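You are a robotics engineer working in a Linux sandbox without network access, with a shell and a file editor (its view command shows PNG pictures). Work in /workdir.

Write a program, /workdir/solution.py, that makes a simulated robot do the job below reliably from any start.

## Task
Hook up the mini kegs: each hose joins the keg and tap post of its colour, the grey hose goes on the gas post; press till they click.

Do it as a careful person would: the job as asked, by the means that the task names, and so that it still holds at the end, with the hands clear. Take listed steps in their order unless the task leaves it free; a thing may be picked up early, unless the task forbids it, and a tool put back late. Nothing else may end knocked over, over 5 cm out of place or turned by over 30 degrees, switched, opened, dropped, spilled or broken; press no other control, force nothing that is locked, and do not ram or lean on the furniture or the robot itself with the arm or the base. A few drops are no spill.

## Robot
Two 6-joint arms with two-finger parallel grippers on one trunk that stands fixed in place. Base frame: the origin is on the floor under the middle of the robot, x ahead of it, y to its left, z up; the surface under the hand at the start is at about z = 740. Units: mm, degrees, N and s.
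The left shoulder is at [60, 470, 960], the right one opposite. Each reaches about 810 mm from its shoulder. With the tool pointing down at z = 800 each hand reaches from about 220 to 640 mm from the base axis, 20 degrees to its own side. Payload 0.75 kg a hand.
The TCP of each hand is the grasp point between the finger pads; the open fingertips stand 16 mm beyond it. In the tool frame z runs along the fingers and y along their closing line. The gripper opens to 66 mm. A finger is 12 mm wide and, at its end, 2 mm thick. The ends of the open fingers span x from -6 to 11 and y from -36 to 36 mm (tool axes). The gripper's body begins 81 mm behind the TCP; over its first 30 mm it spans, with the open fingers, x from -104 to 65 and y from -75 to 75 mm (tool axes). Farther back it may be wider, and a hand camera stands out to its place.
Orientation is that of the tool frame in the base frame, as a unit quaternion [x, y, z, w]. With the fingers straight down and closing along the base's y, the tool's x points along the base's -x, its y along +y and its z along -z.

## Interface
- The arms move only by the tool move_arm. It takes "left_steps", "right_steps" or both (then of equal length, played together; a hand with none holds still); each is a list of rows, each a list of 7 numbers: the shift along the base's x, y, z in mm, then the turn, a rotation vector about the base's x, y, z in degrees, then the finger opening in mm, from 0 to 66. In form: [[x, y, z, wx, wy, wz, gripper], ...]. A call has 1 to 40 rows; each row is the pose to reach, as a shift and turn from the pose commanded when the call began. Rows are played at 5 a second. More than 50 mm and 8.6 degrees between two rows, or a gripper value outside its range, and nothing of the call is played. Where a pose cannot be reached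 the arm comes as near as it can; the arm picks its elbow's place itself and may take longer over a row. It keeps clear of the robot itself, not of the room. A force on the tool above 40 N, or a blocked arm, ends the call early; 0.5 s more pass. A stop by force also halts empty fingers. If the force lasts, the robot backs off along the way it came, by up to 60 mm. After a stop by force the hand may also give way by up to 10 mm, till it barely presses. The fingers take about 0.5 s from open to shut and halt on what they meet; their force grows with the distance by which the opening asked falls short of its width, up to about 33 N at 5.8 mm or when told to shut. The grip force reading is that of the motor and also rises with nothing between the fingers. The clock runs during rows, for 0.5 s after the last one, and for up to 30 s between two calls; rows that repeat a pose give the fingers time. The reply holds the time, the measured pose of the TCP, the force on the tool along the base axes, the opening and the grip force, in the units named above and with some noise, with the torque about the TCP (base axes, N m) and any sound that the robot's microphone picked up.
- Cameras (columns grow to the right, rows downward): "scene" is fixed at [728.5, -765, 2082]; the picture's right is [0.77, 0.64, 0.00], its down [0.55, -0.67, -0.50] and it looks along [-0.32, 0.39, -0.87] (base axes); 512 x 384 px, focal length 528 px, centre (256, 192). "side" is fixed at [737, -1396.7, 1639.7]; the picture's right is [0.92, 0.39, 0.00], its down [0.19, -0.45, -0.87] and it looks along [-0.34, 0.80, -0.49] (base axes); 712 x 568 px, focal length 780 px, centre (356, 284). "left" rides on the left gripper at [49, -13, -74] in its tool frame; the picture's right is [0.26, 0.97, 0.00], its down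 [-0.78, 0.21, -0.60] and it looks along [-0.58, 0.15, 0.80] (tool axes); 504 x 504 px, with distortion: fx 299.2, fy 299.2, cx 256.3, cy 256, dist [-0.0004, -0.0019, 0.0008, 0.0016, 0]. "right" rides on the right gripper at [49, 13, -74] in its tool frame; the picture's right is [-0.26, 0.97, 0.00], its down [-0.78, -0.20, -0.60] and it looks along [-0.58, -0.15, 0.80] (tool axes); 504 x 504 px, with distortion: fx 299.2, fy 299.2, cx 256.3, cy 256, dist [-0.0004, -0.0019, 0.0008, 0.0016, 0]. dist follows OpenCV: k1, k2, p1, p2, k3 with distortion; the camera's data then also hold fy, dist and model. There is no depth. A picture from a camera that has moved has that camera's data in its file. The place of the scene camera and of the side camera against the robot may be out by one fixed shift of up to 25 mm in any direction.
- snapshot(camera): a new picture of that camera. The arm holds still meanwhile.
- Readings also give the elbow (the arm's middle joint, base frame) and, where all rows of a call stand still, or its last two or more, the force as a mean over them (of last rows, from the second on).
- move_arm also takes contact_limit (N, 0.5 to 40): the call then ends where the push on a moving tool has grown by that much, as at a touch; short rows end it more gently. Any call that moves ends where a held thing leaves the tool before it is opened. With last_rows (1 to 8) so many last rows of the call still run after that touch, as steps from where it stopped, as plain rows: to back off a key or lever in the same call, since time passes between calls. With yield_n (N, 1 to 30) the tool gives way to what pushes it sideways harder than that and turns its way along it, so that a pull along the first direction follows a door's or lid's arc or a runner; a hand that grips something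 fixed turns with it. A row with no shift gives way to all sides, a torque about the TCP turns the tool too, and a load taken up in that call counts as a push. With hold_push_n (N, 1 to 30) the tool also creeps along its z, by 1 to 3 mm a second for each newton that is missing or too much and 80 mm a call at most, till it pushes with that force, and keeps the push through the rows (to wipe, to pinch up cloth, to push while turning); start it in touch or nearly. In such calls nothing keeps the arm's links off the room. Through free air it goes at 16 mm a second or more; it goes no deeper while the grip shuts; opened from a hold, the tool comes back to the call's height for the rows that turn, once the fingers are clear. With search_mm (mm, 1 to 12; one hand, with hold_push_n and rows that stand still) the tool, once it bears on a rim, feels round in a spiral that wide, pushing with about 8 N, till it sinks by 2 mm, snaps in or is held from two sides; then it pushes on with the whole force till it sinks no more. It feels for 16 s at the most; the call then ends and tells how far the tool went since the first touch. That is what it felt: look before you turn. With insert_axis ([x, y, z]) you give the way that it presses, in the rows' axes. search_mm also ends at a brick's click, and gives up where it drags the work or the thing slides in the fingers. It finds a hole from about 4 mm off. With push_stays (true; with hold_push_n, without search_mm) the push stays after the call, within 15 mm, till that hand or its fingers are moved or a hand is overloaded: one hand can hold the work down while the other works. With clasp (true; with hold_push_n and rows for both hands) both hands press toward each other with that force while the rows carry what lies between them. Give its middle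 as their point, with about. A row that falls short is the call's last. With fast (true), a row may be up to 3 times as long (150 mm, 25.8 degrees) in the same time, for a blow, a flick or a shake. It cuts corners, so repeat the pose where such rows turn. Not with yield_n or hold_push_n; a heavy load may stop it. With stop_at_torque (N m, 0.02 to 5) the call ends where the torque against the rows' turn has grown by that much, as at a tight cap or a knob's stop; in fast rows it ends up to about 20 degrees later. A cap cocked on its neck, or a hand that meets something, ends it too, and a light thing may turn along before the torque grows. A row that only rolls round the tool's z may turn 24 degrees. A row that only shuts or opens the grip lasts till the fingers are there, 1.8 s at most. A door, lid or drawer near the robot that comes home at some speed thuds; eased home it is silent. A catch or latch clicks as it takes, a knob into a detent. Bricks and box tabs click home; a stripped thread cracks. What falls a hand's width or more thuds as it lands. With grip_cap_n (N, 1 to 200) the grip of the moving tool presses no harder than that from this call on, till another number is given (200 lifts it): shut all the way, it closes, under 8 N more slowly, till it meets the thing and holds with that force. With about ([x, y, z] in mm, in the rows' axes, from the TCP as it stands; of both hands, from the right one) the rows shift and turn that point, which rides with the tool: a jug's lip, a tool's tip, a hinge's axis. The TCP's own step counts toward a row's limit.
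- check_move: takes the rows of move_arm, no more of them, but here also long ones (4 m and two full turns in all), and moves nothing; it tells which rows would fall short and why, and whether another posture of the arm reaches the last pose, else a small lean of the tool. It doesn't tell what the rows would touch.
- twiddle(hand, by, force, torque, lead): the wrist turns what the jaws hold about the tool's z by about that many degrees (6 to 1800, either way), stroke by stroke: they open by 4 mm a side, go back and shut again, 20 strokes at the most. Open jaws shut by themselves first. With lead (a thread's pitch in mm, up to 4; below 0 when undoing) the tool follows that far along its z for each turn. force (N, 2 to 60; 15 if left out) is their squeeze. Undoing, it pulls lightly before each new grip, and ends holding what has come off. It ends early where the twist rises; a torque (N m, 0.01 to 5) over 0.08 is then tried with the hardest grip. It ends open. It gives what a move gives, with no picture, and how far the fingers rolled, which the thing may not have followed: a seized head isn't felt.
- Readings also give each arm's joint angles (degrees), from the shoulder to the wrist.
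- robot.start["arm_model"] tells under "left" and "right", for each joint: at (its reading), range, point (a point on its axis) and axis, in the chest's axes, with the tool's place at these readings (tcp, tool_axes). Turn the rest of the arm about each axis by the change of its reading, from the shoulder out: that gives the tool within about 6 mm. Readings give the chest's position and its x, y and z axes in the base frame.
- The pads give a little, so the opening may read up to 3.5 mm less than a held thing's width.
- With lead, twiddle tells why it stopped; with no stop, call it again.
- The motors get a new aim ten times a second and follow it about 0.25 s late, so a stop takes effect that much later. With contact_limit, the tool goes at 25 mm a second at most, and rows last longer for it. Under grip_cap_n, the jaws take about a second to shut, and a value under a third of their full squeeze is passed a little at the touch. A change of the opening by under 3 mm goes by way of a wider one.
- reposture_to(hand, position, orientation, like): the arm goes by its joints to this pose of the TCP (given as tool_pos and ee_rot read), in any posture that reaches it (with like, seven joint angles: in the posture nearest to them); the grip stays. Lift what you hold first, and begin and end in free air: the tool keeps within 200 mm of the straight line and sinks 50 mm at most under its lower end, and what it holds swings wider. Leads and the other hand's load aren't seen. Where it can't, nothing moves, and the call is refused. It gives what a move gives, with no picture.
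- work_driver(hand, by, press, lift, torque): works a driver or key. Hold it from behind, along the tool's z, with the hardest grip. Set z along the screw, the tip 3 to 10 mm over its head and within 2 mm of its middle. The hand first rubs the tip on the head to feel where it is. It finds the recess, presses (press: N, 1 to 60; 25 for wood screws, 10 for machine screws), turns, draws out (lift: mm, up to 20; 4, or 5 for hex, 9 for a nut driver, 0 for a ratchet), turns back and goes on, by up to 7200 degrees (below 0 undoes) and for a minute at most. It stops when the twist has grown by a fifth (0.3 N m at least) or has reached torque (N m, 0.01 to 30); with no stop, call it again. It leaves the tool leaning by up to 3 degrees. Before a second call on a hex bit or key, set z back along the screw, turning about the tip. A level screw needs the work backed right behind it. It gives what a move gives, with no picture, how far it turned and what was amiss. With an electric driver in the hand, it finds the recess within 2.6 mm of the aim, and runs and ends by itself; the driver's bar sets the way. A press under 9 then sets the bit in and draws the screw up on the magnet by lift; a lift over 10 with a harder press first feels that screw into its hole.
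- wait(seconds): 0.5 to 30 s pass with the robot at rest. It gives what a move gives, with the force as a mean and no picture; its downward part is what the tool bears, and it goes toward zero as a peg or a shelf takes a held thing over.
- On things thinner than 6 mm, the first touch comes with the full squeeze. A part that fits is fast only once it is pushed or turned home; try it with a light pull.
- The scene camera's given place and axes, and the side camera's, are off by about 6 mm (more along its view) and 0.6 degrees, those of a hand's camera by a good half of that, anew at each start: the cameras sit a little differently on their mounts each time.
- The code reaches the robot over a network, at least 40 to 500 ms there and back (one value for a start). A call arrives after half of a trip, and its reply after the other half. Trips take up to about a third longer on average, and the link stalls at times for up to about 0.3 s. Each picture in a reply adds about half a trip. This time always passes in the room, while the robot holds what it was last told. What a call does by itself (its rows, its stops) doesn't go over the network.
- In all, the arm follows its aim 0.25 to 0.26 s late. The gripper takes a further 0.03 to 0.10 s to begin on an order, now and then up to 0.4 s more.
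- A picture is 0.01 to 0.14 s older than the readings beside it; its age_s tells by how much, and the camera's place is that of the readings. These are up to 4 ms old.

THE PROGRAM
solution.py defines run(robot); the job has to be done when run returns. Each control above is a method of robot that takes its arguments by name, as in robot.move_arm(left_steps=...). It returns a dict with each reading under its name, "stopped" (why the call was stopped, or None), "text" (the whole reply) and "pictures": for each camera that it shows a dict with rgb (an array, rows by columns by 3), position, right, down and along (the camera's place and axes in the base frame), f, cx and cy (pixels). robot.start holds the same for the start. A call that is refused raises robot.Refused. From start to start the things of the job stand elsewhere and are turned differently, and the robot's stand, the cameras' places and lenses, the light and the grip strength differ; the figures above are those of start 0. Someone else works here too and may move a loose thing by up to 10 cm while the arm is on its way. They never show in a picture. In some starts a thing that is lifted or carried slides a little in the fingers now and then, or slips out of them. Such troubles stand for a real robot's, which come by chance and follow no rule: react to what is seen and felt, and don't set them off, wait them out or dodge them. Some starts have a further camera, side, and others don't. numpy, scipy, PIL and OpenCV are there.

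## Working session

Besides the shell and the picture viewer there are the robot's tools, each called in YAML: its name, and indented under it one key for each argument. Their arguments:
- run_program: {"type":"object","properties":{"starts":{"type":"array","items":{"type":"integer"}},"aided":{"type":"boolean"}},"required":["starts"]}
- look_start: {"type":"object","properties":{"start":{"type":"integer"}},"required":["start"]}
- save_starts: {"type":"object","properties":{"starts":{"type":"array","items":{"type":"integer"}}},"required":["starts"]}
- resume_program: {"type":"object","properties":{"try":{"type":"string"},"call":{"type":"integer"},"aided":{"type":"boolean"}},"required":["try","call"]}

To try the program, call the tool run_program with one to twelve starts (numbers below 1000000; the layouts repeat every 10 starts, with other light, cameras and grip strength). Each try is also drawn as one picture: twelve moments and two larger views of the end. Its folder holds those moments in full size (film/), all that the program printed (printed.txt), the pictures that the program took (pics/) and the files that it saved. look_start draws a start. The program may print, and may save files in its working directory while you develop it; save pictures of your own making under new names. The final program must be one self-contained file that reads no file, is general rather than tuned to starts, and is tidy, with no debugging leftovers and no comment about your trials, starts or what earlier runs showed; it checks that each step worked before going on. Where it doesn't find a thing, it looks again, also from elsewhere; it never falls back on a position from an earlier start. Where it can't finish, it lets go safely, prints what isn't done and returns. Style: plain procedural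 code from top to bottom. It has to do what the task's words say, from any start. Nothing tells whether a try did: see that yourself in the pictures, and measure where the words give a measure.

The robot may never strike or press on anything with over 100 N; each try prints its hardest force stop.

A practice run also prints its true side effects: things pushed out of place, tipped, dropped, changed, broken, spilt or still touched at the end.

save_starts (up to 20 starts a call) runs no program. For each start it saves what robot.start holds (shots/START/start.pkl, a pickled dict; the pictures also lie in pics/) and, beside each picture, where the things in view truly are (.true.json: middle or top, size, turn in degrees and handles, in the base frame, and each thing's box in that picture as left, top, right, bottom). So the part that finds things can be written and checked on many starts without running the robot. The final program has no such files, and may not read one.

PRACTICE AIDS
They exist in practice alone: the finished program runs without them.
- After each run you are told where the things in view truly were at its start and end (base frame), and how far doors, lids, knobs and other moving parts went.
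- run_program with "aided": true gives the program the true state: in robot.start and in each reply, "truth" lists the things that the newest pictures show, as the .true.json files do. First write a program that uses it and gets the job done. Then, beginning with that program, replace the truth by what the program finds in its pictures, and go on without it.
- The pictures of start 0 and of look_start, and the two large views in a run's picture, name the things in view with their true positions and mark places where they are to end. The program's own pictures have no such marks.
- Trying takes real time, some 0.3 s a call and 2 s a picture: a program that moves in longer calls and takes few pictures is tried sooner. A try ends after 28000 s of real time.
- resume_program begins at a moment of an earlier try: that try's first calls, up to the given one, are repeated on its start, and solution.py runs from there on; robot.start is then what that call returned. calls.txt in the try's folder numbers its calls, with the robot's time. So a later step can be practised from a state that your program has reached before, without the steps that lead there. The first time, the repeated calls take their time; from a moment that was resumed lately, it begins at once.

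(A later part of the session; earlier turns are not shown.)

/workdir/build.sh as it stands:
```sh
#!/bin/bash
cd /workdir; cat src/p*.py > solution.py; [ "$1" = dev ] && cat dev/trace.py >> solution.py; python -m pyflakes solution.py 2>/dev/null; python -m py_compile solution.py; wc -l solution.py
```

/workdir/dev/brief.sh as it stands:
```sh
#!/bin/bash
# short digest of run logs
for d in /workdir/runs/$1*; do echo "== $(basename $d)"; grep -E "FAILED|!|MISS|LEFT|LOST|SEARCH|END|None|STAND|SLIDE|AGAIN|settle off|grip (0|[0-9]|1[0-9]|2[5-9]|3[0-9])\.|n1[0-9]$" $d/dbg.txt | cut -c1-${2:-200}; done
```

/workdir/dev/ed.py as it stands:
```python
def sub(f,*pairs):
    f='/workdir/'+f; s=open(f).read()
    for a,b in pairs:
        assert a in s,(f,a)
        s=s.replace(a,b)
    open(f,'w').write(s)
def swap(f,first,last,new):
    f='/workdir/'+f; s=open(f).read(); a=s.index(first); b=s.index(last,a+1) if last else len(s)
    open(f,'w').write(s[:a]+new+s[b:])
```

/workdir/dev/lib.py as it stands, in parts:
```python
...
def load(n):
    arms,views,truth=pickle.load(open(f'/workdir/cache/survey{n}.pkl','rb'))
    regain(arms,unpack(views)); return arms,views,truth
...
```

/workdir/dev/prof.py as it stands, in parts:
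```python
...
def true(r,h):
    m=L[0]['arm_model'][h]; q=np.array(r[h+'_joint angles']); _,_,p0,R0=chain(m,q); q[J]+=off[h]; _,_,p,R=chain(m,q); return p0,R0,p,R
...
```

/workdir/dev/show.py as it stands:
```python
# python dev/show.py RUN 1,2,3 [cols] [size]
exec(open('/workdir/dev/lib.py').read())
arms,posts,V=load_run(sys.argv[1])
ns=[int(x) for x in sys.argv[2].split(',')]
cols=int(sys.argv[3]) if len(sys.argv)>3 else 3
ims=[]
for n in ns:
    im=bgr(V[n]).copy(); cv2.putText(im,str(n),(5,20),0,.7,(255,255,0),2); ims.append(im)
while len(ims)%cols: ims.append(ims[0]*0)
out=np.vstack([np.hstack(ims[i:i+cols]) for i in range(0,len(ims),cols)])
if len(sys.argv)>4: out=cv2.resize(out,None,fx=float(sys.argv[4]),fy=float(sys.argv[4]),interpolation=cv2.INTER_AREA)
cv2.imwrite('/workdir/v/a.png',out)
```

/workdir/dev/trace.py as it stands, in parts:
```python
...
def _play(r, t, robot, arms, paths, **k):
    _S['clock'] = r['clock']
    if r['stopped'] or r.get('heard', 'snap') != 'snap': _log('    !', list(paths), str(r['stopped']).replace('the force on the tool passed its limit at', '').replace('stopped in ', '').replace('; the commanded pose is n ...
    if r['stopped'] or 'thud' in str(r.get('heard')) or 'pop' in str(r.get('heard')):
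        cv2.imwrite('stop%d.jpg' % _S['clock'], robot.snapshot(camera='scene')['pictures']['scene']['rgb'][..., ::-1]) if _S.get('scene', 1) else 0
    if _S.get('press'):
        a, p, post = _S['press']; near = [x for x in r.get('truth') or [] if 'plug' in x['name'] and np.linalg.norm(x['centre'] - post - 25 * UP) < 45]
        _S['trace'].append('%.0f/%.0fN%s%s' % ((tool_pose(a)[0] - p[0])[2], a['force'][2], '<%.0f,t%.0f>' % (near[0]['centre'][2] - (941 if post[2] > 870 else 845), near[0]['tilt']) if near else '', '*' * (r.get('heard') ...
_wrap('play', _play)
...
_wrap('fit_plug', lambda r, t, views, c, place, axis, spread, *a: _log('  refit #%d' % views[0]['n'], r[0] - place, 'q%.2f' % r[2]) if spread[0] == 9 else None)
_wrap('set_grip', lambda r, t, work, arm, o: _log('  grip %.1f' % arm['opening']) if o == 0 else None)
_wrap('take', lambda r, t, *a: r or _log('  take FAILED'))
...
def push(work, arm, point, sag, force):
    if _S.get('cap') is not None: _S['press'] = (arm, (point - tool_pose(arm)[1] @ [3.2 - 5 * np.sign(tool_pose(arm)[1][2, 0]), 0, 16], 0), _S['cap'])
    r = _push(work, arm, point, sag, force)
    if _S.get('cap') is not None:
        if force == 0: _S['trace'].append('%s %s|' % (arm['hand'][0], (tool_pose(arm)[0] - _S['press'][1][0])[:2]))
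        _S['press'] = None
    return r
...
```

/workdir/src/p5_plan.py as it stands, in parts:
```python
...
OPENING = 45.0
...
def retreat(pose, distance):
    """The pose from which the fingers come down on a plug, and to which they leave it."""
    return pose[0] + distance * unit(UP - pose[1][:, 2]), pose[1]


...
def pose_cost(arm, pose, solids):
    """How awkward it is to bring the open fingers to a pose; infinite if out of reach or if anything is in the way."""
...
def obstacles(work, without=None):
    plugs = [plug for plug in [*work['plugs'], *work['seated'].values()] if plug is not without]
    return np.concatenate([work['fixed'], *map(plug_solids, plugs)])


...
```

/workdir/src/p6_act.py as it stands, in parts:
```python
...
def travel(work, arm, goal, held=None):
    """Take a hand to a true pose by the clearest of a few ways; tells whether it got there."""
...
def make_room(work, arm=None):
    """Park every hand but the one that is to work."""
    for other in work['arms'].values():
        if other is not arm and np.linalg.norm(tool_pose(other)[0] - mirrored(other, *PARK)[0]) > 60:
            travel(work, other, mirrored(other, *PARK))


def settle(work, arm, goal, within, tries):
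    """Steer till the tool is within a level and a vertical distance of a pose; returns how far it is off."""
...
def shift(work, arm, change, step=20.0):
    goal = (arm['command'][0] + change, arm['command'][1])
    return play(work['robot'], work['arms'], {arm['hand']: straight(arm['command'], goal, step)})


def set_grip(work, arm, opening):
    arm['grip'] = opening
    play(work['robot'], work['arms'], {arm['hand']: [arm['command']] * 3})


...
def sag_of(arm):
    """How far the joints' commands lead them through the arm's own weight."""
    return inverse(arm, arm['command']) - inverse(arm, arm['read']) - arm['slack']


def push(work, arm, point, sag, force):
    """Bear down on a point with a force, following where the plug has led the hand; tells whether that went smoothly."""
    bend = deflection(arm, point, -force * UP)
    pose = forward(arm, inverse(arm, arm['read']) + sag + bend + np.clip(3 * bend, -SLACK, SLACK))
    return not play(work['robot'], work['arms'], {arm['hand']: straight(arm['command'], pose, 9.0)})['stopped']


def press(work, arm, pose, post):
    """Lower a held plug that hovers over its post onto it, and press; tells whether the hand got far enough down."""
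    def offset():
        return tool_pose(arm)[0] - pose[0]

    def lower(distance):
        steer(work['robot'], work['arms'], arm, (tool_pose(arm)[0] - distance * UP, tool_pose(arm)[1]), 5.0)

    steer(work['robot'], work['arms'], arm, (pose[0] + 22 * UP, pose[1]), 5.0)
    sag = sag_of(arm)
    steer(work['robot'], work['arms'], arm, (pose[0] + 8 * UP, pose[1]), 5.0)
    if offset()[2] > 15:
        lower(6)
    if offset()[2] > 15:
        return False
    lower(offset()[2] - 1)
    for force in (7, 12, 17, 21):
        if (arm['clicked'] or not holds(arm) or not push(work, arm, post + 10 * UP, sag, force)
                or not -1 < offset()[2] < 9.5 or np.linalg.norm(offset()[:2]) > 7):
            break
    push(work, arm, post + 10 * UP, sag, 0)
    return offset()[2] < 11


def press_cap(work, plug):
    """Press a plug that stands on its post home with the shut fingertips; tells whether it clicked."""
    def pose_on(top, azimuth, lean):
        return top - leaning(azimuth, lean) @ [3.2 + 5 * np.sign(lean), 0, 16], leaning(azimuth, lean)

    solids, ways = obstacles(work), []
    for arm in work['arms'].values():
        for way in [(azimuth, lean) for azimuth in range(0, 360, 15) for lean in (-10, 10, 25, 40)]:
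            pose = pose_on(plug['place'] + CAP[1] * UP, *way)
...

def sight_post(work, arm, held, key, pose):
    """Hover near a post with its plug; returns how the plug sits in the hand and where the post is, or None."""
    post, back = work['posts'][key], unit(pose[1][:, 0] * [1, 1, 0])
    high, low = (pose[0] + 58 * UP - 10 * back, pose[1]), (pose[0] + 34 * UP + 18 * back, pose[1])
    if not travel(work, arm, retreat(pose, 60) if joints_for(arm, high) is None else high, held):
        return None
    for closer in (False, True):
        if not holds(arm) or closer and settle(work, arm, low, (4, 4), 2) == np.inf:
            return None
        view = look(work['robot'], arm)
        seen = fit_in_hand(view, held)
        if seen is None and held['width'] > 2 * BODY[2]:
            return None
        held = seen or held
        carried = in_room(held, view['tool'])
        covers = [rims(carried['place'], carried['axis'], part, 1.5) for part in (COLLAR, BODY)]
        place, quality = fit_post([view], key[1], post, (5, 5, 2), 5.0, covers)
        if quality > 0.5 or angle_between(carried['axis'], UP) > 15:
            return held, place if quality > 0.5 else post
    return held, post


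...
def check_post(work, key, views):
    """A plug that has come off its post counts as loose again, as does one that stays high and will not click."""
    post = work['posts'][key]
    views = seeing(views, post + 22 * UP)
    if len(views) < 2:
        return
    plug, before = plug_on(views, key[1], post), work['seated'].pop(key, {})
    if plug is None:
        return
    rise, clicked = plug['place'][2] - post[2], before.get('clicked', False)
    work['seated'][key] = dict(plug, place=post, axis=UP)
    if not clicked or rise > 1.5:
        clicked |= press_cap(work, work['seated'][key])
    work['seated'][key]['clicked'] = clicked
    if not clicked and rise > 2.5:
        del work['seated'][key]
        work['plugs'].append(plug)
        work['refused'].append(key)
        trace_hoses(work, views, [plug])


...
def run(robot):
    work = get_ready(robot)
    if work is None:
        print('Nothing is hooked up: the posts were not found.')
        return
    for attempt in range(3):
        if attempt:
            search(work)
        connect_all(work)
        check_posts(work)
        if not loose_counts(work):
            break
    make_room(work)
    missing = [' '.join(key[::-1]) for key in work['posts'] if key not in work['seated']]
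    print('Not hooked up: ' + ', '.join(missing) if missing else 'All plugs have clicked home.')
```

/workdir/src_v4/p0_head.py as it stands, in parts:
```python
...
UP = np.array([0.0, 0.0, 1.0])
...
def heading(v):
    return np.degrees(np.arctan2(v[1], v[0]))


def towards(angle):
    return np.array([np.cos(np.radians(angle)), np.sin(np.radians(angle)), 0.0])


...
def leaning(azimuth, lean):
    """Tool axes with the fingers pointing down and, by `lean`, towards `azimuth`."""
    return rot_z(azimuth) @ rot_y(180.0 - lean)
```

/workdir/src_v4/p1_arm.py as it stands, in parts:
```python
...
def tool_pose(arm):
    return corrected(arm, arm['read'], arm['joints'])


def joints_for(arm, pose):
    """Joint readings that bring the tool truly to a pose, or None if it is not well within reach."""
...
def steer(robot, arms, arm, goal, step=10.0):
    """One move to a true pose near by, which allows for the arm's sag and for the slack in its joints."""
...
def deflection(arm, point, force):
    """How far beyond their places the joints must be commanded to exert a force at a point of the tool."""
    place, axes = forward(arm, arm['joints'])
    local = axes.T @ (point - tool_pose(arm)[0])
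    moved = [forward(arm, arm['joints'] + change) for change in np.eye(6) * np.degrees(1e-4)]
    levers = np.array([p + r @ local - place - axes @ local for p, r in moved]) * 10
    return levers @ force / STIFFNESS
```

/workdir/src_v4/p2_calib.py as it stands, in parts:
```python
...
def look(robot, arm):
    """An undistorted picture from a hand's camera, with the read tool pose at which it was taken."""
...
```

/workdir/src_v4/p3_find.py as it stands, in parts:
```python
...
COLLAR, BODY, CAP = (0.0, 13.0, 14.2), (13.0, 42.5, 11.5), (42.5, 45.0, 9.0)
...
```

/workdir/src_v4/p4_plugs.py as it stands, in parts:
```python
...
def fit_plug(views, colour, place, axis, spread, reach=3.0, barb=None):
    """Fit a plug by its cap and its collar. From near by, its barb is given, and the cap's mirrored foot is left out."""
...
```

run_program:
  starts: [137,138,139,141,142]
  aided: true

```text
start 137: the program ran to its end; ended at 1098 s after 518 calls; force stops 2, the hardest at 40 N; side effects: none; picture: runs/043_start137/film.png
truly, at the start (base frame, mm): yellow hose middle [333.0, -23.0, 749.0]; yellow hose plug middle [323.0, 275.0, 762.0], turned -8.0 degrees; yellow hose plug middle [453.0, -290.0, 762.0], turned -138.0 degrees; red hose middle [336.0, -67.0, 754.0]; red hose plug middle [366.0, 243.0, 763.0], turned -18.0 degrees; red hose plug middle [363.0, -317.0, 762.0], turned -58.0 degrees; blue hose middle [475.0, 190.0, 754.0]; blue hose plug middle [419.0, 465.0, 762.0], turned 74.0 degrees; blue hose plug middle [432.0, -76.0, 762.0], turned 83.0 degrees; grey gas hose middle [417.0, -448.0, 821.0]; grey hose plug middle [343.0, -393.0, 762.0], turned -111.0 degrees
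truly, at the end (base frame, mm): yellow hose middle [435.0, -96.0, 843.0]; yellow hose plug middle [530.0, 91.0, 941.0], turned -104.0 degrees; yellow hose plug middle [530.0, -310.0, 845.0], turned -87.0 degrees; red hose middle [410.0, -47.0, 844.0]; red hose plug middle [531.0, -38.0, 941.0], turned -116.0 degrees; red hose plug middle [531.0, -173.0, 846.0], turned -57.0 degrees; blue hose middle [442.0, -22.0, 850.0]; blue hose plug middle [532.0, 217.0, 942.0], turned -52.0 degrees; blue hose plug middle [531.0, -238.0, 845.0], turned -122.0 degrees; grey gas hose middle [520.0, -460.0, 821.0]; grey hose plug middle [530.0, -381.0, 846.0], turned -75.0 degrees
All plugs have clicked home.

start 138: the program ran to its end; ended at 858 s after 402 calls; force stops 0; side effects: none; picture: runs/043_start138/film.png
truly, at the start (base frame, mm): yellow hose middle [382.0, -1.0, 759.0]; yellow hose plug middle [312.0, 153.0, 762.0], turned 171.0 degrees; yellow hose plug middle [310.0, -285.0, 762.0], turned 136.0 degrees; red hose middle [360.0, -74.0, 753.0]; red hose plug middle [367.0, 241.0, 763.0], turned 4.0 degrees; red hose plug middle [365.0, -317.0, 762.0], turned -13.0 degrees; blue hose middle [400.0, -197.0, 751.0]; blue hose plug middle [441.0, 44.0, 763.0], turned -12.0 degrees; blue hose plug middle [451.0, -256.0, 763.0], turned 90.0 degrees; grey gas hose middle [526.0, -500.0, 801.0]; grey hose plug middle [462.0, -392.0, 762.0], turned 43.0 degrees
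truly, at the end (base frame, mm): yellow hose middle [461.0, -93.0, 847.0]; yellow hose plug middle [535.0, 86.0, 942.0], turned 3.0 degrees; yellow hose plug middle [533.0, -306.0, 845.0], turned -151.0 degrees; red hose middle [451.0, -21.0, 845.0]; red hose plug middle [532.0, -36.0, 941.0], turned -138.0 degrees; red hose plug middle [533.0, -175.0, 845.0], turned -24.0 degrees; blue hose middle [462.0, -22.0, 846.0]; blue hose plug middle [530.0, 218.0, 942.0], turned -71.0 degrees; blue hose plug middle [531.0, -241.0, 845.0], turned -74.0 degrees; grey gas hose middle [500.0, -485.0, 826.0]; grey hose plug middle [532.0, -385.0, 845.0], turned -27.0 degrees
All plugs have clicked home.

start 139: the program ran to its end; ended at 1343 s after 551 calls; force stops 1, the hardest at 40 N; side effects: none; picture: runs/043_start139/film.png
truly, at the start (base frame, mm): yellow hose middle [275.0, 25.0, 749.0]; yellow hose plug middle [351.0, 308.0, 762.0], turned -33.0 degrees; yellow hose plug middle [349.0, -247.0, 762.0], turned -126.0 degrees; red hose middle [298.0, 136.0, 753.0]; red hose plug middle [277.0, 430.0, 762.0], turned 59.0 degrees; red hose plug middle [322.0, -131.0, 762.0], turned -78.0 degrees; blue hose middle [420.0, 116.0, 751.0]; blue hose plug middle [427.0, 287.0, 762.0], turned 153.0 degrees; blue hose plug middle [447.0, -148.0, 762.0], turned -154.0 degrees; grey gas hose middle [453.0, -341.0, 809.0]; grey hose plug middle [453.0, -266.0, 762.0], turned -112.0 degrees
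truly, at the end (base frame, mm): yellow hose middle [536.0, 27.0, 883.0]; yellow hose plug middle [534.0, 195.0, 941.0], turned -167.0 degrees; yellow hose plug middle [539.0, -210.0, 845.0], turned 88.0 degrees; red hose middle [438.0, 63.0, 834.0]; red hose plug middle [530.0, 62.0, 941.0], turned -105.0 degrees; red hose plug middle [531.0, -74.0, 846.0], turned -44.0 degrees; blue hose middle [450.0, 73.0, 842.0]; blue hose plug middle [532.0, 316.0, 941.0], turned -31.0 degrees; blue hose plug middle [530.0, -140.0, 845.0], turned -90.0 degrees; grey gas hose middle [483.0, -345.0, 832.0]; grey hose plug middle [530.0, -279.0, 845.0], turned -106.0 degrees
All plugs have clicked home.

start 141: the program ran to its end; ended at 763 s after 406 calls; force stops 1, the hardest at 40 N; side effects: none; picture: runs/043_start141/film.png
truly, at the start (base frame, mm): yellow hose middle [257.0, -33.0, 752.0]; yellow hose plug middle [304.0, 233.0, 762.0], turned -93.0 degrees; yellow hose plug middle [305.0, -327.0, 762.0], turned -129.0 degrees; red hose middle [385.0, 161.0, 750.0]; red hose plug middle [430.0, 357.0, 762.0], turned 163.0 degrees; red hose plug middle [362.0, -146.0, 762.0], turned -177.0 degrees; blue hose middle [394.0, 91.0, 755.0]; blue hose plug middle [354.0, 342.0, 762.0], turned 149.0 degrees; blue hose plug middle [445.0, -201.0, 762.0], turned -114.0 degrees; grey gas hose middle [477.0, -469.0, 800.0]; grey hose plug middle [332.0, -435.0, 762.0], turned 59.0 degrees
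truly, at the end (base frame, mm): yellow hose middle [436.0, -59.0, 843.0]; yellow hose plug middle [530.0, 141.0, 941.0], turned -108.0 degrees; yellow hose plug middle [530.0, -262.0, 845.0], turned -73.0 degrees; red hose middle [415.0, -22.0, 820.0]; red hose plug middle [531.0, 13.0, 941.0], turned -127.0 degrees; red hose plug middle [530.0, -120.0, 845.0], turned -91.0 degrees; blue hose middle [464.0, 47.0, 850.0]; blue hose plug middle [534.0, 265.0, 941.0], turned -14.0 degrees; blue hose plug middle [530.0, -192.0, 846.0], turned -68.0 degrees; grey gas hose middle [481.0, -413.0, 829.0]; grey hose plug middle [530.0, -332.0, 845.0], turned -73.0 degrees
All plugs have clicked home.

start 142: the program ran to its end; ended at 831 s after 427 calls; force stops 0; side effects: none; picture: runs/043_start142/film.png
truly, at the start (base frame, mm): yellow hose middle [310.0, -6.0, 756.0]; yellow hose plug middle [304.0, 281.0, 762.0], turned -74.0 degrees; yellow hose plug middle [314.0, -280.0, 762.0], turned 85.0 degrees; red hose middle [325.0, 227.0, 749.0]; red hose plug middle [321.0, 504.0, 762.0], turned 5.0 degrees; red hose plug middle [362.0, 161.0, 762.0], turned 19.0 degrees; blue hose middle [382.0, 20.0, 752.0]; blue hose plug middle [420.0, 282.0, 762.0], turned -83.0 degrees; blue hose plug middle [465.0, -248.0, 762.0], turned -111.0 degrees; grey gas hose middle [507.0, -373.0, 800.0]; grey hose plug middle [409.0, -282.0, 762.0], turned 84.0 degrees
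truly, at the end (base frame, mm): yellow hose middle [429.0, -14.0, 860.0]; yellow hose plug middle [530.0, 192.0, 941.0], turned -115.0 degrees; yellow hose plug middle [533.0, -206.0, 845.0], turned -153.0 degrees; red hose middle [428.0, 26.0, 822.0]; red hose plug middle [530.0, 62.0, 941.0], turned -110.0 degrees; red hose plug middle [530.0, -71.0, 846.0], turned -88.0 degrees; blue hose middle [457.0, 97.0, 867.0]; blue hose plug middle [530.0, 322.0, 941.0], turned -108.0 degrees; blue hose plug middle [530.0, -141.0, 845.0], turned -84.0 degrees; grey gas hose middle [483.0, -379.0, 834.0]; grey hose plug middle [532.0, -284.0, 845.0], turned -35.0 degrees
All plugs have clicked home.
```

```bash
cd /workdir; sed -i 's/|AGAIN|/|CAP|/; s/|n1\[0-9\]\$//' dev/brief.sh; dev/brief.sh 043 190
```

```text
== 043_start137
 206 JOB 3.9s STAND tap grey right (26, 0, 165, 0) 4.8 gre[ 340 -399  761] t1 b159 m0.37 
 241   LEFT gre[ 355 -486  762] t0 b-2 m0.00
 323   grip 0.0
 335   CAP True -1/16N<1,t3> -2/16N<1,t4>* -2/1N<1,t3> l [0.1 0.5]|
 479   PRESS MISS b135 20/9N<18,t6> 20/11N<18,t3> [ 2.8 -2.1] n3
 515   grip 0.1
 538   grip 0.0
 548     ! ['right'] row 2 (right hand):  40 N  None [524.5 -59.5 982.1] 0.0
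 552   CAP False 2/14N<5,t3> 1/19N<4,t2> -2/21N<1,t4> -3/26N<0,t5> -3/30N<0,t4> -2/-3N<0,t4> r [-1.4 -3.3]| -2/12N<0,t3> -2/17N<0,t3> -3/23N<0,t4> -3/28N<0,t4> -2/-1N<0,t1> -1/1N<0,t1> r [-2
 569   grip 0.0
 598   grip 0.2
 616     ! ['left'] out of reach None [ 536.2  -49.1 1093.5] 0.2
 619   CAP False -1/13N<0,t0> -1/17N<0,t0> -1/19N<0,t0> -2/25N<0,t1> -2/29N<0,t1> -0/-0N<0,t0> r [-1.2 -1.3]| -1/12N<0,t0> -1/13N<0,t1> -1/25N<0,t1> -1/31N<0,t1> -1/6N<0,t0> 49/-3N<0,t0> l [
 688   grip 0.0
 699   CAP True 0/12N<4,t3> -4/12N<0,t0>* -3/2N<0,t0> l [ 0.2 -0.4]|
 831   grip 0.0
 852   grip 0.0
 866   CAP True 1/13N<4,t3> 0/18N<3,t4> -0/18N<3,t5> -0/27N<3,t5> -1/32N<3,t6> 0/-1N<3,t3> r [-3.2 -1.4]| -1/14N<3,t2> -3/19N<1,t4> -3/24N<1,t4> -4/30N<1,t5> -4/35N<1,t6> -3/-2N<1,t3>* r [-0
 975   grip 0.1
1005   grip 0.0
1016     ! ['left'] row 2 (left hand):  40 N  None [530.4 -42.7 983.7] 0.0
1019     ! ['left'] out of reach None [ 533.5  -44.4 1030. ] 0.0
1022   CAP False -1/13N<0,t0> -1/17N<0,t0> -1/21N<0,t0> -1/24N<0,t0> -1/28N<0,t1> -1/-3N<0,t1> r [-3.2 -1.7]| -1/9N<0,t0> -1/14N<0,t0> -1/24N<0,t0> -1/26N<0,t0> -0/-1N<0,t0> 12/-4N<0,t0> l [
1042   grip 0.1
1061   grip 0.0
1078   CAP False -2/11N<0,t0> -2/16N<0,t0> -3/25N<0,t0> -3/28N<0,t0> -3/31N<-1,t0> -2/-0N<0,t0> l [ 0.4 -0.6]| -1/12N<-1,t0> -1/15N<-1,t0> -1/22N<-1,t0> -1/24N<-1,t0> -1/28N<-1,t0> -1/1N<0,t
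1098 END real 1073s pics 119 seated 7
== 043_start138
 352   grip 26.1
 355   take FAILED
 415   grip 0.1
 431   grip 0.2
 444   CAP True -1/12N<2,t3> -2/19N<2,t4> -2/25N<1,t5> -2/28N<1,t5> -2/37N<1,t6> -2/4N<1,t5> l [-1.5  0.3]| -2/-1N<1,t4> -2/11N<1,t4> -2/16N<1,t4> -2/20N<1,t4> -2/22N<1,t5> 4/-5N<1,t3>* l [ 
 497   grip 0.0
 504   CAP True -3/14N<0,t2>* -4/3N<0,t2> r [1.5 1. ]|
 559   grip 0.2
 571   CAP True -1/13N<4,t2> -3/18N<2,t4> -3/26N<1,t4> -4/27N<1,t5>* -3/6N<1,t4> l [-2.8 -1.2]|
 706   grip 0.0
 716   CAP True -1/12N<3,t3> -4/14N<0,t2>* -4/-0N<0,t2> r [3.1 1. ]|
 858 END real 916s pics 109 seated 7
== 043_start139
 226 JOB 2.5s STAND tap grey right (26, 0, 180, 0) 4.2 gre[ 452 -269  762] t0 b157 m0.21 
 258   LEFT gre[ 361 -340  762] t1 b-135 m0.00
 469     ! ['left'] row 8 (left hand): the held thing left the tool None [424.8 237.7 924.3] 0.3
 469   travel FAILED [ 534.1  179.4 1014.2] [424.8 237.7 924.3]
 469   LOST yel[424 236 762] t0 b-106 m0.00
 598 SEARCHED
 675     ! ['right'] row 7 (right hand): the held thing left the tool None [ 446.6 -216.7  896.3] 0.1
 675   travel FAILED [ 542.4 -211.2  916.7] [ 446.6 -216.7  896.3]
 675   LOST yel[ 444 -217  762] t0 b175 m0.00
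 847   grip 0.0
 858     ! ['left'] row 2 (left hand):  40 N  None [524.6  60.6 983.7] 0.0
 868   grip 0.0
 877   CAP True 1/14N<4,t2> -0/20N<4,t3> -1/24N<3,t4> -3/30N<1,t6> -2/0N<1,t4> -2/3N<1,t3> l [-2.1 -0. ]| -1/7N<1,t1> l [ 0.6 -0.6]|
 948   grip 0.0
 961   CAP True -3/14N<1,t4> -3/19N<1,t4>* -2/-1N<1,t3> r [-2.7  0.8]|
 997   grip 28.5
1089   grip 28.9
1124   grip 0.1
1139   CAP True -4/13N<0,t2>* -4/2N<0,t2> r [-1.5 -0.9]|
1264   grip 0.1
1291   grip 0.1
1313   CAP False -3/12N<0,t3> -3/14N<0,t4> -3/20N<0,t4> -3/27N<0,t4> -56/3N<-1,t0> -61/-1N<-1,t0> l [-19.5  22.1]| -0/12N<0,t0> -1/15N<0,t0> -1/21N<0,t1> -1/23N<0,t1> -1/29N<0,t2> 0/0N<0,t2>
1343 END real 1258s pics 177 seated 7
== 043_start141
 287   grip 0.0
 297   CAP True -2/13N<1,t3> -2/18N<1,t4>* -2/3N<1,t4> r [-1.6 -0.8]|
 548   grip 0.0
 560   CAP True 1/9N<5,t1> -0/15N<4,t1> -4/22N<0,t3>* 1/-3N<0,t2> l [0.  0.7]|
 618   grip 0.0
 628   CAP True -1/16N<3,t2> -1/20N<3,t2> -3/20N<1,t4> -5/27N<0,t4>* -4/0N<0,t3> r [ 1.2 -1.2]|
 694   grip 0.1
 720   grip 0.2
 730     ! ['left'] row 2 (left hand):  40 N  None [525.3  23.1 982.9] 0.2
 734   CAP False -2/14N<0,t2> -2/14N<-1,t0> -2/17N<0,t0> -3/24N<0,t0> -2/30N<0,t1> -2/-0N<0,t1> r [-0.3 -0.3]| -3/10N<0,t0> -3/16N<0,t1> -3/22N<0,t1> -3/25N<0,t1> -2/-1N<0,t1> -2/0N<0,t1> l 
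 763 END real 819s pics 105 seated 7
== 043_start142
 210 JOB 2.8s STAND tap grey right (26, 0, 0, 0) 4.0 gre[ 400 -282  762] t0 b-8 m0.40 
 238   LEFT gre[ 399 -361  763] t0 b11 m0.00
 298   grip 0.1
 310   CAP True 0/13N<4,t1> -3/19N<1,t4> -3/24N<1,t4> -4/26N<0,t3>* -3/1N<0,t3> r [-0.7 -0.1]|
 422   grip 0.0
 431   CAP True 1/9N<3,t2> -2/13N<0,t2>* -2/-0N<0,t1> l [ 2.6 -2.8]|
 495   grip 0.3
 514   grip 0.1
 528   CAP False -1/13N<4,t3> -1/17N<4,t4> -2/20N<4,t5> -2/25N<4,t6> -2/30N<3,t7> -1/-0N<4,t3> r [-2.6 -4.8]| -2/12N<4,t2> -2/18N<3,t4> -2/20N<3,t4> -3/25N<3,t5> -4/28N<3,t7> -2/-1N<3,t3> r 
 546   grip 0.1
 565   grip 0.1
 577   CAP True -2/9N<2,t4> -3/17N<2,t4> -3/20N<2,t6> -4/23N<1,t7> -5/30N<1,t7> -3/-1N<1,t4> r [-4.2 -1.4]| -3/11N<1,t4> -4/15N<1,t4>* -3/1N<1,t3> r [-2.7 -4.6]|
 831 END real 884s pics 116 seated 7
```

```bash
cd /workdir && for d in runs/043*; do grep -E "JOB.*SEAT|PRESS" $d/dbg.txt | sed -E 's/ (red|blu|yel|gre)\[.*//; s/JOB [0-9.]+s SEAT//' | cut -c1-150 | paste -sd' ' | sed -E 's/ +[0-9]+ +(tap|keg)/\n\1/g' | sed -E 's/ +[0-9]+ +PRESS//' | cut -c1-200; done; python - <<'EOF'
import json,glob
t=json.load(open(glob.glob('/workdir/shots/*/pics/*scene.true.json')[0]))
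for x in (t if isinstance(t,list) else t['things'])[:40]:
    if 'plug' in x['name'] or 'post' in x['name']: print(x); break
print([x['name'] for x in (t if isinstance(t,list) else t['things'])])
EOF
```

```text
keg blue left (27, 15, 180, 0) 0.5 ON b-165 10/-0N<12,t2> 6/6N<7,t2> 4/8N<6,t2> 3/14N<5,t3> 2/18N<4,t3> -1/21N<1,t4> -2/-6N<1,t3> [0.6 1. ] n8
tap blue right (27, 15, 345, 0) 0.5 ok b150 4/12N<5,t1> 4/13N<4,t1> 2/18N<4,t1> -4/17N<0,t1>* -4/-0N<0,t1> [-1.4  0.4] n8
keg red left (26, 45, 180, 12) 2.2 MISS b135 20/9N<18,t6> 20/11N<18,t3> [ 2.8 -2.1] n3  500   PRESS ON b150 12/7N<10,t6> 8/8N<6,t6> 8/10N<6,t5> 8/12N<5,t6> 6/18N<5,t6> 4/20N<5,t6> 4/2N<5,t6> [1.6 1.4]
keg yellow left (27, 30, 180, 0) 0.6 ON b165 15/6N<14,t1> 11/6N<12,t6> 6/13N<7,t8> 6/10N<7,t8> 6/14N<7,t7> 5/17N<6,t5> 3/18N<4,t1> 2/-8N<4,t1> [1.1 0.5] n9
tap yellow right (26, 0, 195, 12) 0.9 ok b-180 4/10N<5,t1> 4/14N<5,t1> 3/18N<4,t1> -1/17N<0,t2>* -0/1N<0,t2> [-0.4 -0.6] n8
tap red right (26, 0, 180, 0) 0.3 ON b-149 13/3N<13,t2> 5/8N<6,t1> 4/4N<5,t1> 3/13N<4,t2> 2/16N<4,t3> -0/18N<4,t4> -0/-5N<4,t3> [-1.9 -0.7] n8
tap grey right (27, -20, 210, 0) 1.5 ok b-164 6/8N<5,t1> 5/11N<5,t1> 4/14N<5,t1> 1/14N<1,t0>* 1/-4N<1,t0> [0.1 1.4] n8

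tap blue right (26, 0, 180, 0) 0.4 ok b-165 5/11N<5,t2> 4/13N<5,t2> 3/19N<4,t2> -1/20N<0,t1>* -1/-2N<0,t1> [ 1.  -0.1] n8
keg blue left (27, 15, 180, -24) 2.6
keg blue left (27, 30, 150, -12) 2.9 ON b-165 11/5N<11,t3> 5/9N<6,t3> 4/9N<5,t3> 4/16N<4,t3> 3/19N<4,t3> 2/21N<3,t3> 2/-3N<2,t4> [0.6 0.4] n8
tap red right (27, 15, 195, 0) 2.9 ON b-120 13/3N<12,t1> 5/12N<5,t1> 5/10N<4,t1> 4/14N<4,t2> 4/16N<4,t2> 3/17N<2,t3> 2/5N<2,t3> [-0.9 -0.4] n8
keg yellow left (27, 30, 15, 0) 1.0 ON b-90 13/1N<15,t3> 5/11N<6,t4> 5/3N<6,t4> 4/10N<6,t4> 4/14N<5,t4> 3/21N<5,t4> 3/-2N<5,t4> [ 0.5 -1.2] n8
tap yellow right (26, 0, 0, 0) 0.2 ok b120 5/11N<5,t1> 4/16N<4,t1> 4/17N<4,t1> -0/16N<0,t1>* -0/-3N<0,t1> [0. 1.] n8
keg red left (26, 45, 180, 0) 1.6 ON b135 13/2N<14,t1> 7/7N<8,t1> 5/9N<6,t1> 3/15N<4,t2> 3/18N<4,t3> 2/21N<3,t4> 2/-6N<3,t4> [ 1.2 -0.3] n8
tap grey right (27, 15, 15, 0) 0.4 ok b-119 5/10N<4,t3> 5/16N<4,t3> 4/18N<3,t3> 1/20N<0,t3>* 1/-3N<0,t3> [-1.1  1. ] n8

tap blue right (27, 15, 180, 0) 0.2 ok b-180 4/9N<5,t3> 3/14N<4,t3> -2/17N<0,t1>* -2/-5N<0,t1> [0.1 0.2] n7
keg blue left (27, 30, 15, 0) 0.7 ok b-120 5/10N<5,t1> 4/18N<4,t1> 3/19N<3,t1> -1/22N<0,t1>* -0/-3N<0,t1> [ 1.  -1.7] n8
keg yellow left (27, 15, 15, 0) 0.8
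tap yellow right (26, 0, 180, 0) 0.0
keg red left (27, 30, 165, 0) 0.9 ON b165 12/1N<11,t7> 8/5N<8,t5> 6/8N<6,t5> 6/14N<6,t6> 6/17N<6,t6> 6/22N<5,t6> 6/-5N<5,t6> [1.  0.8] n8
tap red right (27, 15, 165, 0) 0.4 ON b-134 11/2N<13,t1> 6/6N<9,t0> 4/4N<6,t0> 2/12N<4,t1> 1/16N<4,t1> -1/19N<1,t4> -1/-6N<1,t4> [ 0.1 -0.4] n8
keg yellow left (8, -55, 180, 0) 6.6 ok b110 4/8N<5,t1> 4/14N<4,t1> 1/14N<1,t2> -1/21N<0,t1>* -1/-0N<0,t0> [-0.8 -2.7] n8
tap yellow right (8, -55, 180, 0) 7.4 ON b-2 11/5N<11,t2> 4/12N<5,t1> 4/11N<5,t1> 3/14N<4,t1> 1/18N<2,t1> -0/24N<1,t1> 1/-2N<1,t1> [-0.4  1.3] n8
tap grey right (26, 0, 180, 0) 0.0 ok b166 6/14N<6,t6> 6/15N<6,t6> 4/18N<4,t3> -0/17N<0,t0>* -0/5N<0,t0> [-1.1 -0.3] n8

keg blue left (27, 15, 0, 0) 0.3 ok b-105 4/9N<4,t1> 4/17N<4,t1> 3/20N<3,t1> -1/22N<0,t1>* -0/-2N<0,t1> [-1.8  2.4] n8
tap blue right (27, 15, 180, 0) 0.0 ON b-165 11/4N<12,t1> 5/10N<6,t2> 4/7N<5,t2> 4/12N<5,t2> 3/16N<4,t1> 0/19N<1,t3> 0/1N<1,t3> [-1.2 -0. ] n8
tap red right (27, 15, 180, 0) 0.3 ok b180 4/11N<5,t1> 3/14N<5,t1> 2/18N<4,t1> -2/19N<0,t2>* -1/1N<0,t2> [-0.7 -1. ] n8
tap yellow right (26, 0, 180, 0) 0.3 ok b-165 4/8N<5,t0> 3/12N<4,t0> 2/19N<4,t0> -2/17N<0,t2>* -1/-1N<0,t2> [ 0.3 -0.6] n8
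keg yellow left (27, 15, 180, 12) 0.9 ok b165 4/12N<5,t1> 3/13N<4,t1> 3/16N<3,t1> -1/22N<0,t3>* -0/-0N<0,t3> [-2.2  1.3] n8
keg red left (27, 30, 165, -12) 2.5 ON b149 13/2N<12,t1> 11/7N<11,t0> 7/5N<7,t1> 5/13N<5,t3> 5/14N<4,t4> 4/16N<4,t5> 5/-4N<4,t6> [-3.1  2.2] n8
tap grey right (27, 15, 180, 0) 0.4 ON b-165 11/4N<13,t2> 4/10N<6,t3> 3/8N<5,t3> 2/14N<4,t3> 1/18N<4,t3> 1/22N<3,t4> 1/-0N<3,t4> [ 0.2 -0.6] n8

tap blue right (27, 15, 180, 0) 0.0 ON b-180 13/2N<14,t0> 6/6N<7,t4> 5/6N<6,t4> 4/10N<5,t0> 3/14N<4,t3> 2/16N<4,t4> 2/-5N<4,t3> [-1.2  0. ] n8
keg blue left (27, 15, 165, 12) 1.1 ok b165 5/12N<5,t1> 5/12N<5,t1> 2/15N<2,t1> -0/18N<0,t2>* 0/-4N<0,t2> [-1.1  0.1] n8
keg red left (27, 30, 180, 0) 0.7 ON b150 13/8N<13,t3> 6/10N<7,t5> 6/8N<7,t5> 6/13N<6,t4> 4/14N<4,t1> 3/19N<3,t3> 3/-4N<3,t3> [-3.2  0.9] n8
tap red right (26, 45, 180, 0) 1.9 ON b165 12/3N<14,t2> 5/6N<7,t2> 4/6N<6,t2> 3/12N<5,t4> 2/14N<5,t4> 2/18N<4,t5> 2/1N<4,t5> [ 0.2 -2.1] n8
tap yellow right (26, 0, 0, 0) 0.1 ok b119 4/12N<5,t1> 3/13N<5,t2> 2/17N<4,t2> -2/18N<0,t1>* -2/0N<0,t1> [0.9 0.2] n8
keg yellow left (27, 15, 180, 12) 0.7 ok b150 5/8N<5,t3> 4/14N<5,t3> 3/17N<3,t1> -1/22N<0,t2>* -1/4N<0,t2> [-1.4  0.3] n8
tap grey right (26, 0, 0, 0) 0.4 ok b-120 4/10N<5,t1> 4/12N<4,t1> 3/17N<4,t1> -1/19N<0,t2>* -1/-6N<0,t2> [0.  0.2] n8
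{'name': 'yellow hose plug', 'centre': [306.0, 178.0, 763.0], 'size': [29.0, 38.0, 45.0], 'yaw': -32.0, 'tilt': 0, 'foot_top_z': [740.0, 785.0], 'box': [313, 93, 328, 109]}
['yellow hose', 'yellow hose plug', 'yellow hose plug', 'red hose', 'red hose plug', 'red hose plug', 'blue hose', 'blue hose plug', 'blue hose plug', 'grey gas hose', 'grey hose plug']
```

```bash
cd /workdir && ls runs/043_start137 | head -20; awk '$0 ~ /./' runs/043_start137/calls.txt | sed -n 1,3p | cut -c1-300; grep -n -i -E "snap|heard|click" runs/043_start137/calls.txt | grep -v snapshot | head -20 | cut -c1-250; sed -n '/^ 4[5-9][0-9]/,/^ 62[0-9]/p' runs/043_start137/dbg.txt | cut -c1-330
```

```text
calls.txt
dbg.txt
film
film.png
pics
printed.txt
solution.py
stop1016.jpg
stop1018.jpg
stop547.jpg
stop616.jpg
views.pkl
1 3.4 s move_arm
2 3.7 s snapshot
3 4.2 s snapshot
 454   refit #61 [1.3 1.6 0.9] q0.86
 460   grip 22.8
 461   hand #62 open22.8 pad[ 2.6 -0.5 26.2] lean45 roll0.8 q0.50
 469   hand #63 open22.8 pad[ 4.3 -0.6 26.1] lean52 roll3.1 q0.78
 469   post [ 1.7 -1.   0.7] q0.50
 472   hand #64 open22.8 pad[ 3.9 -0.7 26.1] lean52 roll2.6 q0.74
 472   post [ 0.6 -0.9  0.3] q0.46
 479   PRESS MISS b135 20/9N<18,t6> 20/11N<18,t3> [ 2.8 -2.1] n3
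 484   hand #65 open23.3 pad[ 3.6 -0.7 26. ] lean52 roll2.1 q0.73
 484   post [0. 0. 0.] q0.00
 486   hand #66 open23.3 pad[ 3.4 -0.4 26.4] lean52 roll2.1 q0.52
 486   post [ 1.7 -0.7  0.5] q0.40
 500   PRESS ON b150 12/7N<10,t6> 8/8N<6,t6> 8/10N<6,t5> 8/12N<5,t6> 6/18N<5,t6> 4/20N<5,t6> 4/2N<5,t6> [1.6 1.4] n8
 500   hand #67 open23.1 pad[ 3.2 -0.4 24.3] lean52 roll2.0 q0.44
 513   refit #68 [-1.8 -1.1  1.6] q0.61
 515   grip 0.1
 536   refit #69 [-1.  -3.4  0.8] q0.93
 538   grip 0.0
 548     ! ['right'] row 2 (right hand):  40 N  None [524.5 -59.5 982.1] 0.0
 552   CAP False 2/14N<5,t3> 1/19N<4,t2> -2/21N<1,t4> -3/26N<0,t5> -3/30N<0,t4> -2/-3N<0,t4> r [-1.4 -3.3]| -2/12N<0,t3> -2/17N<0,t3> -3/23N<0,t4> -3/28N<0,t4> -2/-1N<0,t1> -1/1N<0,t1> r [-2.7 -3.7]|
 560  on red [533 -46 918] [70, 71] [-0.7 -0.5  0.7] t1 m0.50
 566   refit #72 [-1.4 -2.2 -1. ] q0.99
 569   grip 0.0
 596   refit #73 [-3.6  2.6  0.3] q0.93
 598   grip 0.2
 616     ! ['left'] out of reach None [ 536.2  -49.1 1093.5] 0.2
 619   CAP False -1/13N<0,t0> -1/17N<0,t0> -1/19N<0,t0> -2/25N<0,t1> -2/29N<0,t1> -0/-0N<0,t0> r [-1.2 -1.3]| -1/12N<0,t0> -1/13N<0,t1> -1/25N<0,t1> -1/31N<0,t1> -1/6N<0,t0> 49/-3N<0,t0> l [ 8.6 -8.8]|
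 639  stock 1.3s [74, 75, 76] yel[324 278 763] t1 b-99 m0.66 | all 4
 639   hoses yel n41 lead-1 w4 c68;
 639 JOB 1.6s SEAT keg yellow left (27, 30, 180, 0) 0.6 yel[324 278 763] t1 b-99 m0.66 
 650   refit #77 [0.2 0.2 0.2] q0.89
 656   grip 22.8
 657   hand #78 open22.8 pad[ 0.6 -0.1 26.1] lean30 roll0.5 q1.00
 663   hand #79 open22.8 pad[ 0.8 -0.4 26.2] lean30 roll0.9 q0.82
 663   post [ 0.3 -0.9  0.4] q0.67
 679   PRESS ON b165 15/6N<14,t1> 11/6N<12,t6> 6/13N<7,t8> 6/10N<7,t8> 6/14N<7,t7> 5/17N<6,t5> 3/18N<4,t1> 2/-8N<4,t1> [1.1 0.5] n9
 679   hand #80 open22.9 pad[ 0.5 -0.6 24.7] lean30 roll1.0 q0.80
 686   refit #81 [-0.2 -0.3  1.6] q0.80
 688   grip 0.0
 699   CAP True 0/12N<4,t3> -4/12N<0,t0>* -3/2N<0,t0> l [ 0.2 -0.4]|
 719  stock 0.9s [82, 83, 84] red[ 360 -320  761] t1 b-141 m0.56; yel[ 450 -299  761] t1 b130 m0.59 | all 3
 719   hoses yel n33 lead-2 w-15 c140;
 719 JOB 1.9s SEAT tap yellow right (26, 0, 195, 12) 0.9 yel[ 450 -299  761] t1 b130 m0.59 
 734   refit #85 [-0.3  0.5 -0.1] q0.88
 741   grip 23.2
 742   hand #86 open23.2 pad[ 1.4  0.1 25.4] lean0 roll-0.7 q0.91
 747   hand #87 open23.2 pad[ 1.5  0.3 25.2] lean1 roll-1.2 q1.00
 747   post [0.2 0.3 0.4] q0.57
 762   PRESS ok b-180 4/10N<5,t1> 4/14N<5,t1> 3/18N<4,t1> -1/17N<0,t2>* -0/1N<0,t2> [-0.4 -0.6] n8
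 787  stock 0.8s [88, 89, 90] red[ 360 -320  760] t1 b-142 m0.61; gre[ 350 -475  761] t2 b-136 m0.35 | all 2
 787   hoses red n41 lead-54 w-113 c155;
 787 JOB 1.8s SEAT tap red right (26, 0, 180, 0) 0.3 red[ 360 -320  760] t1 b-142 m0.61 
 794   refit #91 [ 0.3 -0.1  0.6] q0.84
 800   grip 22.9
 802   hand #92 open22.9 pad[-2.1  0.3 25. ] lean1 roll-0.1 q1.00
 806   hand #93 open22.9 pad[-2.1  0.4 24.7] lean1 roll-0.4 q0.94
 806   post [0.  0.5 0.3] q0.75
 823   PRESS ON b-149 13/3N<13,t2> 5/8N<6,t1> 4/4N<5,t1> 3/13N<4,t2> 2/16N<4,t3> -0/18N<4,t4> -0/-5N<4,t3> [-1.9 -0.7] n8
 823   hand #94 open22.9 pad[-2.3  0.  20.6] lean3 roll-0.6 q1.00
 829   refit #95 [-0.8  0.1  0.3] q0.85
 831   grip 0.0
 850   refit #96 [ 0.5 -1.   1. ] q0.82
 852   grip 0.0
 866   CAP True 1/13N<4,t3> 0/18N<3,t4> -0/18N<3,t5> -0/27N<3,t5> -1/32N<3,t6> 0/-1N<3,t3> r [-3.2 -1.4]| -1/14N<3,t2> -3/19N<1,t4> -3/24N<1,t4> -4/30N<1,t5> -4/35N<1,t6> -3/-2N<1,t3>* r [-0.3 -2.7]|
 879  stock 0.4s [97, 98, 99] gre[ 350 -475  761] t1 b-137 m0.41 | all 1
 879   hoses gre n41 lead47 w139 c123;
 879 JOB 1.8s SEAT tap grey right (27, -20, 210, 0) 1.5 gre[ 350 -475  761] t1 b-137 m0.41 
 887   refit #100 [0.  0.7 0.4] q0.82
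 893   grip 22.9
 895   hand #101 open22.9 pad[-0.7  0.1 26.3] lean-20 roll0.2 q0.80
 899   hand #102 open22.9 pad[-1.   0.1 26. ] lean-19 roll0.1 q0.80
 899   post [ 0.7 -0.4  0. ] q0.61
 912   PRESS ok b-164 6/8N<5,t1> 5/11N<5,t1> 4/14N<5,t1> 1/14N<1,t0>* 1/-4N<1,t0> [0.1 1.4] n8
 939  on grey [ 527 -386  821] [103, 104, 105] [ 0.4  0.3 -1.8] t1 m0.41
 939  on yellow [ 528 -316  821] [103, 104, 105] [ 1.1  0.3 -0.6] t2 m0.57
 959  on blue [ 529 -246  822] [106, 107, 108] [ 0.6  0.4 -1.7] t1 m0.58
 959  on red [ 530 -176  822] [106, 107, 108] [ 1.2  0.6 -0.6] t3 m0.44
 966  on red [533 -46 918] [109, 110] [-0.7 -0.2 -0.6] t1 m0.52
 973   refit #111 [-1.5 -1.8 -0.9] q0.97
 975   grip 0.1
1003   refit #112 [-3.   2.4  0.5] q0.87
1005   grip 0.0
1016     ! ['left'] row 2 (left hand):  40 N  None [530.4 -42.7 983.7] 0.0
1019     ! ['left'] out of reach None [ 533.5  -44.4 1030. ] 0.0
1022   CAP False -1/13N<0,t0> -1/17N<0,t0> -1/21N<0,t0> -1/24N<0,t0> -1/28N<0,t1> -1/-3N<0,t1> r [-3.2 -1.7]| -1/9N<0,t0> -1/14N<0,t0> -1/24N<0,t0> -1/26N<0,t0> -0/-1N<0,t0> 12/-4N<0,t0> l [ 4.5 -2.1]|
1034  on yellow [533  84 918] [113, 114] [-1.2  0.3  1.6] t0 m0.55
1039   refit #115 [-1.9  2.7  0.5] q0.94
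1042   grip 0.1
1059   refit #116 [-2.8  1.  -0.6] q0.89
1061   grip 0.0
1078   CAP False -2/11N<0,t0> -2/16N<0,t0> -3/25N<0,t0> -3/28N<0,t0> -3/31N<-1,t0> -2/-0N<0,t0> l [ 0.4 -0.6]| -1/12N<-1,t0> -1/15N<-1,t0> -1/22N<-1,t0> -1/24N<-1,t0> -1/28N<-1,t0> -1/1N<0,t0> l [2.2 0.3]|
1089  on blue [533 215 919] [117, 118] [ 0.3 -0.3  0.9] t3 m0.53
1098 END real 1073s pics 119 seated 7
```

```bash
cd /workdir && cat > /tmp/e3.py <<'EOF'
import sys; sys.path.insert(0, '/workdir/dev')
from ed import *
sub('src/p6_act.py',
 ('''"""Bear down on a point with a force, following where the plug has led the hand; tells whether that went smoothly."""
    bend = deflection(arm, point, -force * UP)''', '''"""Bear on a point with a force, following where the plug has led the hand; tells whether that went smoothly."""
    bend = deflection(arm, point, force)'''),
 ("not push(work, arm, post + 10 * UP, sag, force)", "not push(work, arm, post + 10 * UP, sag, -force * UP)"),
 ("push(work, arm, post + 10 * UP, sag, 0)", "push(work, arm, post + 10 * UP, sag, np.zeros(3))"),
 ("or not -1 < offset()[2] < 9.5", "or not -2.5 < offset()[2] < 9.5"),
 ("if not clicked or rise > 1.5:", "if not clicked or rise > 3:"),
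 ("""    missing = [' '.join(key[::-1]) for key in work['posts'] if key not in work['seated']]
    print('Not hooked up: ' + ', '.join(missing) if missing else 'All plugs have clicked home.')""",
 """    faults = [f"{colour} {kind}: {'no click heard' if (kind, colour) in work['seated'] else 'not hooked up'}"
              for kind, colour in work['posts'] if not work['seated'].get((kind, colour), {}).get('clicked')]
    print('; '.join(faults) or 'All plugs have clicked home.')"""))
swap('src/p6_act.py', 'def press_cap(', 'def sight_post(', '''def bear_on_cap(work, arm, pose, top):
    """Press with fingertips that stand just over a cap, and keep them from drifting; swaying frees a plug that binds."""
    sag, outward = sag_of(arm), heading(top - arm['shoulder'])
    steer(work['robot'], work['arms'], arm, (pose[0] - 4 * UP, pose[1]), 5.0)
    for step, force in enumerate((10, 15, 19, 21, 21, 21, 22, 23, 24, 25, 25)):
        miss = (pose[0] - tool_pose(arm)[0]) * [1, 1, 0]
        side = 2 * miss + 4 * (step > 2) * towards(outward + 135 * (step - 3))
        side /= max(1, np.linalg.norm(side) / (0.3 * force))
        if arm['clicked'] or np.linalg.norm(miss) > 6 or not push(work, arm, top, sag, side - force * UP):
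            break
    push(work, arm, top, sag, np.zeros(3))


def press_cap(work, plug):
    """Press a plug that stands on its post home with the shut fingertips; tells whether it clicked."""
    def pose_on(top, azimuth, lean):
        return top - leaning(azimuth, lean) @ [3.2 + 5 * np.sign(lean), 0, 16], leaning(azimuth, lean)

    solids, ways = obstacles(work), []
    for arm in work['arms'].values():
        arm['clicked'] = False
        for way in [(azimuth, lean) for azimuth in range(0, 360, 15) for lean in (-10, 10, 25, 40)]:
            pose = pose_on(plug['place'] + CAP[1] * UP, *way)
            if (cost := pose_cost(arm, pose, solids)) < np.inf:
                ways.append((cost + abs(way[1]) / 30 + np.abs(joints_for(arm, pose) - arm['joints']).max() / 150, arm, way, pose))
    for _, arm, way, pose in sorted(ways, key=lambda way: way[0])[:8:7]:
        make_room(work, arm)
        arm['grip'] = OPENING
        if not travel(work, arm, retreat(pose, 40)):
            continue
        place, axis, quality = fit_plug([look(work['robot'], arm)], plug['colour'], plug['place'] + 3 * UP, UP, (9, 9, 2, 3, 3), 6.0)
        if quality < 0.45:
            continue
        pose = pose_on(place + CAP[1] * axis, *way)
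        set_grip(work, arm, 0.0)
        if settle(work, arm, (pose[0] + 8 * UP, pose[1]), (1.2, 3), 4) < 5:
            bear_on_cap(work, arm, pose, place + CAP[1] * axis)
        shift(work, arm, 40 * UP)
        set_grip(work, arm, OPENING)
        if any(arm['clicked'] for arm in work['arms'].values()):
            return True
    return False


''')
sub('dev/trace.py', ("if force == 0:", "if not force.any():"), ("if o == 0 else None", "if o == 0 and _S.get('cap') is None else None"),
 ("'<%.0f,t%.0f>' % (near[0]['centre'][2] - (941 if post[2] > 870 else 845), near[0]['tilt'])", "'<%.0f,t%.0f>' % (near[0]['centre'][2] - (941 if post[2] > 870 else 845), near[0]['tilt']) + ('(%.0f,%.0f)' % tuple((tool_pose(a)[0] - p[0])[:2]) if _S.get('cap') is not None else '')"),
 ("r.get('heard'), *[", "r.get('heard'), 'TEXT' * ('snap' in r['text'] or 'click' in r['text']), *["))
EOF
python /tmp/e3.py; ./build.sh dev; python dev/show.py 043_start139 $(grep -E "^ *(1[2][5-9][0-9]|13[01][0-9]) +refit" runs/043_start139/dbg.txt | sed -E 's/.*#([0-9]+).*/\1/' | paste -sd,) 2 1; tail -12 runs/043_start139/dbg.txt | cut -c1-250
```

```text
1828 solution.py
1217  on yellow [ 530 -211  822] [161, 162, 163] [ 0.6  0.2 -1.6] t1 m0.58
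1225  on blue [ 530 -141  822] [164, 165] [ 0.3 -0.8 -2. ] t1 m0.58
1233  on red [530 -71 822] [166, 167] [ 0.8 -0.8 -0.7] t3 m0.59
1255  on red [531  58 918] [168, 169] [0.6 1.7 1.6] t1 m0.50
1262   refit #170 [-1.5  3.2  1.2] q0.96
1264   grip 0.1
1289   refit #171 [-0.5 -0.6 -1.9] q0.87
1291   grip 0.1
1313   CAP False -3/12N<0,t3> -3/14N<0,t4> -3/20N<0,t4> -3/27N<0,t4> -56/3N<-1,t0> -61/-1N<-1,t0> l [-19.5  22.1]| -0/12N<0,t0> -1/15N<0,t0> -1/21N<0,t1> -1/23N<0,t1> -1/29N<0,t2> 0/0N<0,t2> l [-3.9  4.3]|
1324  on yellow [531 188 918] [172, 173] [ 0.5 -0.1 -1.2] t1 m0.50
1336  on blue [532 317 918] [174, 175, 176] [0.7 1.8 0.3] t1 m0.59
1343 END real 1258s pics 177 seated 7
```

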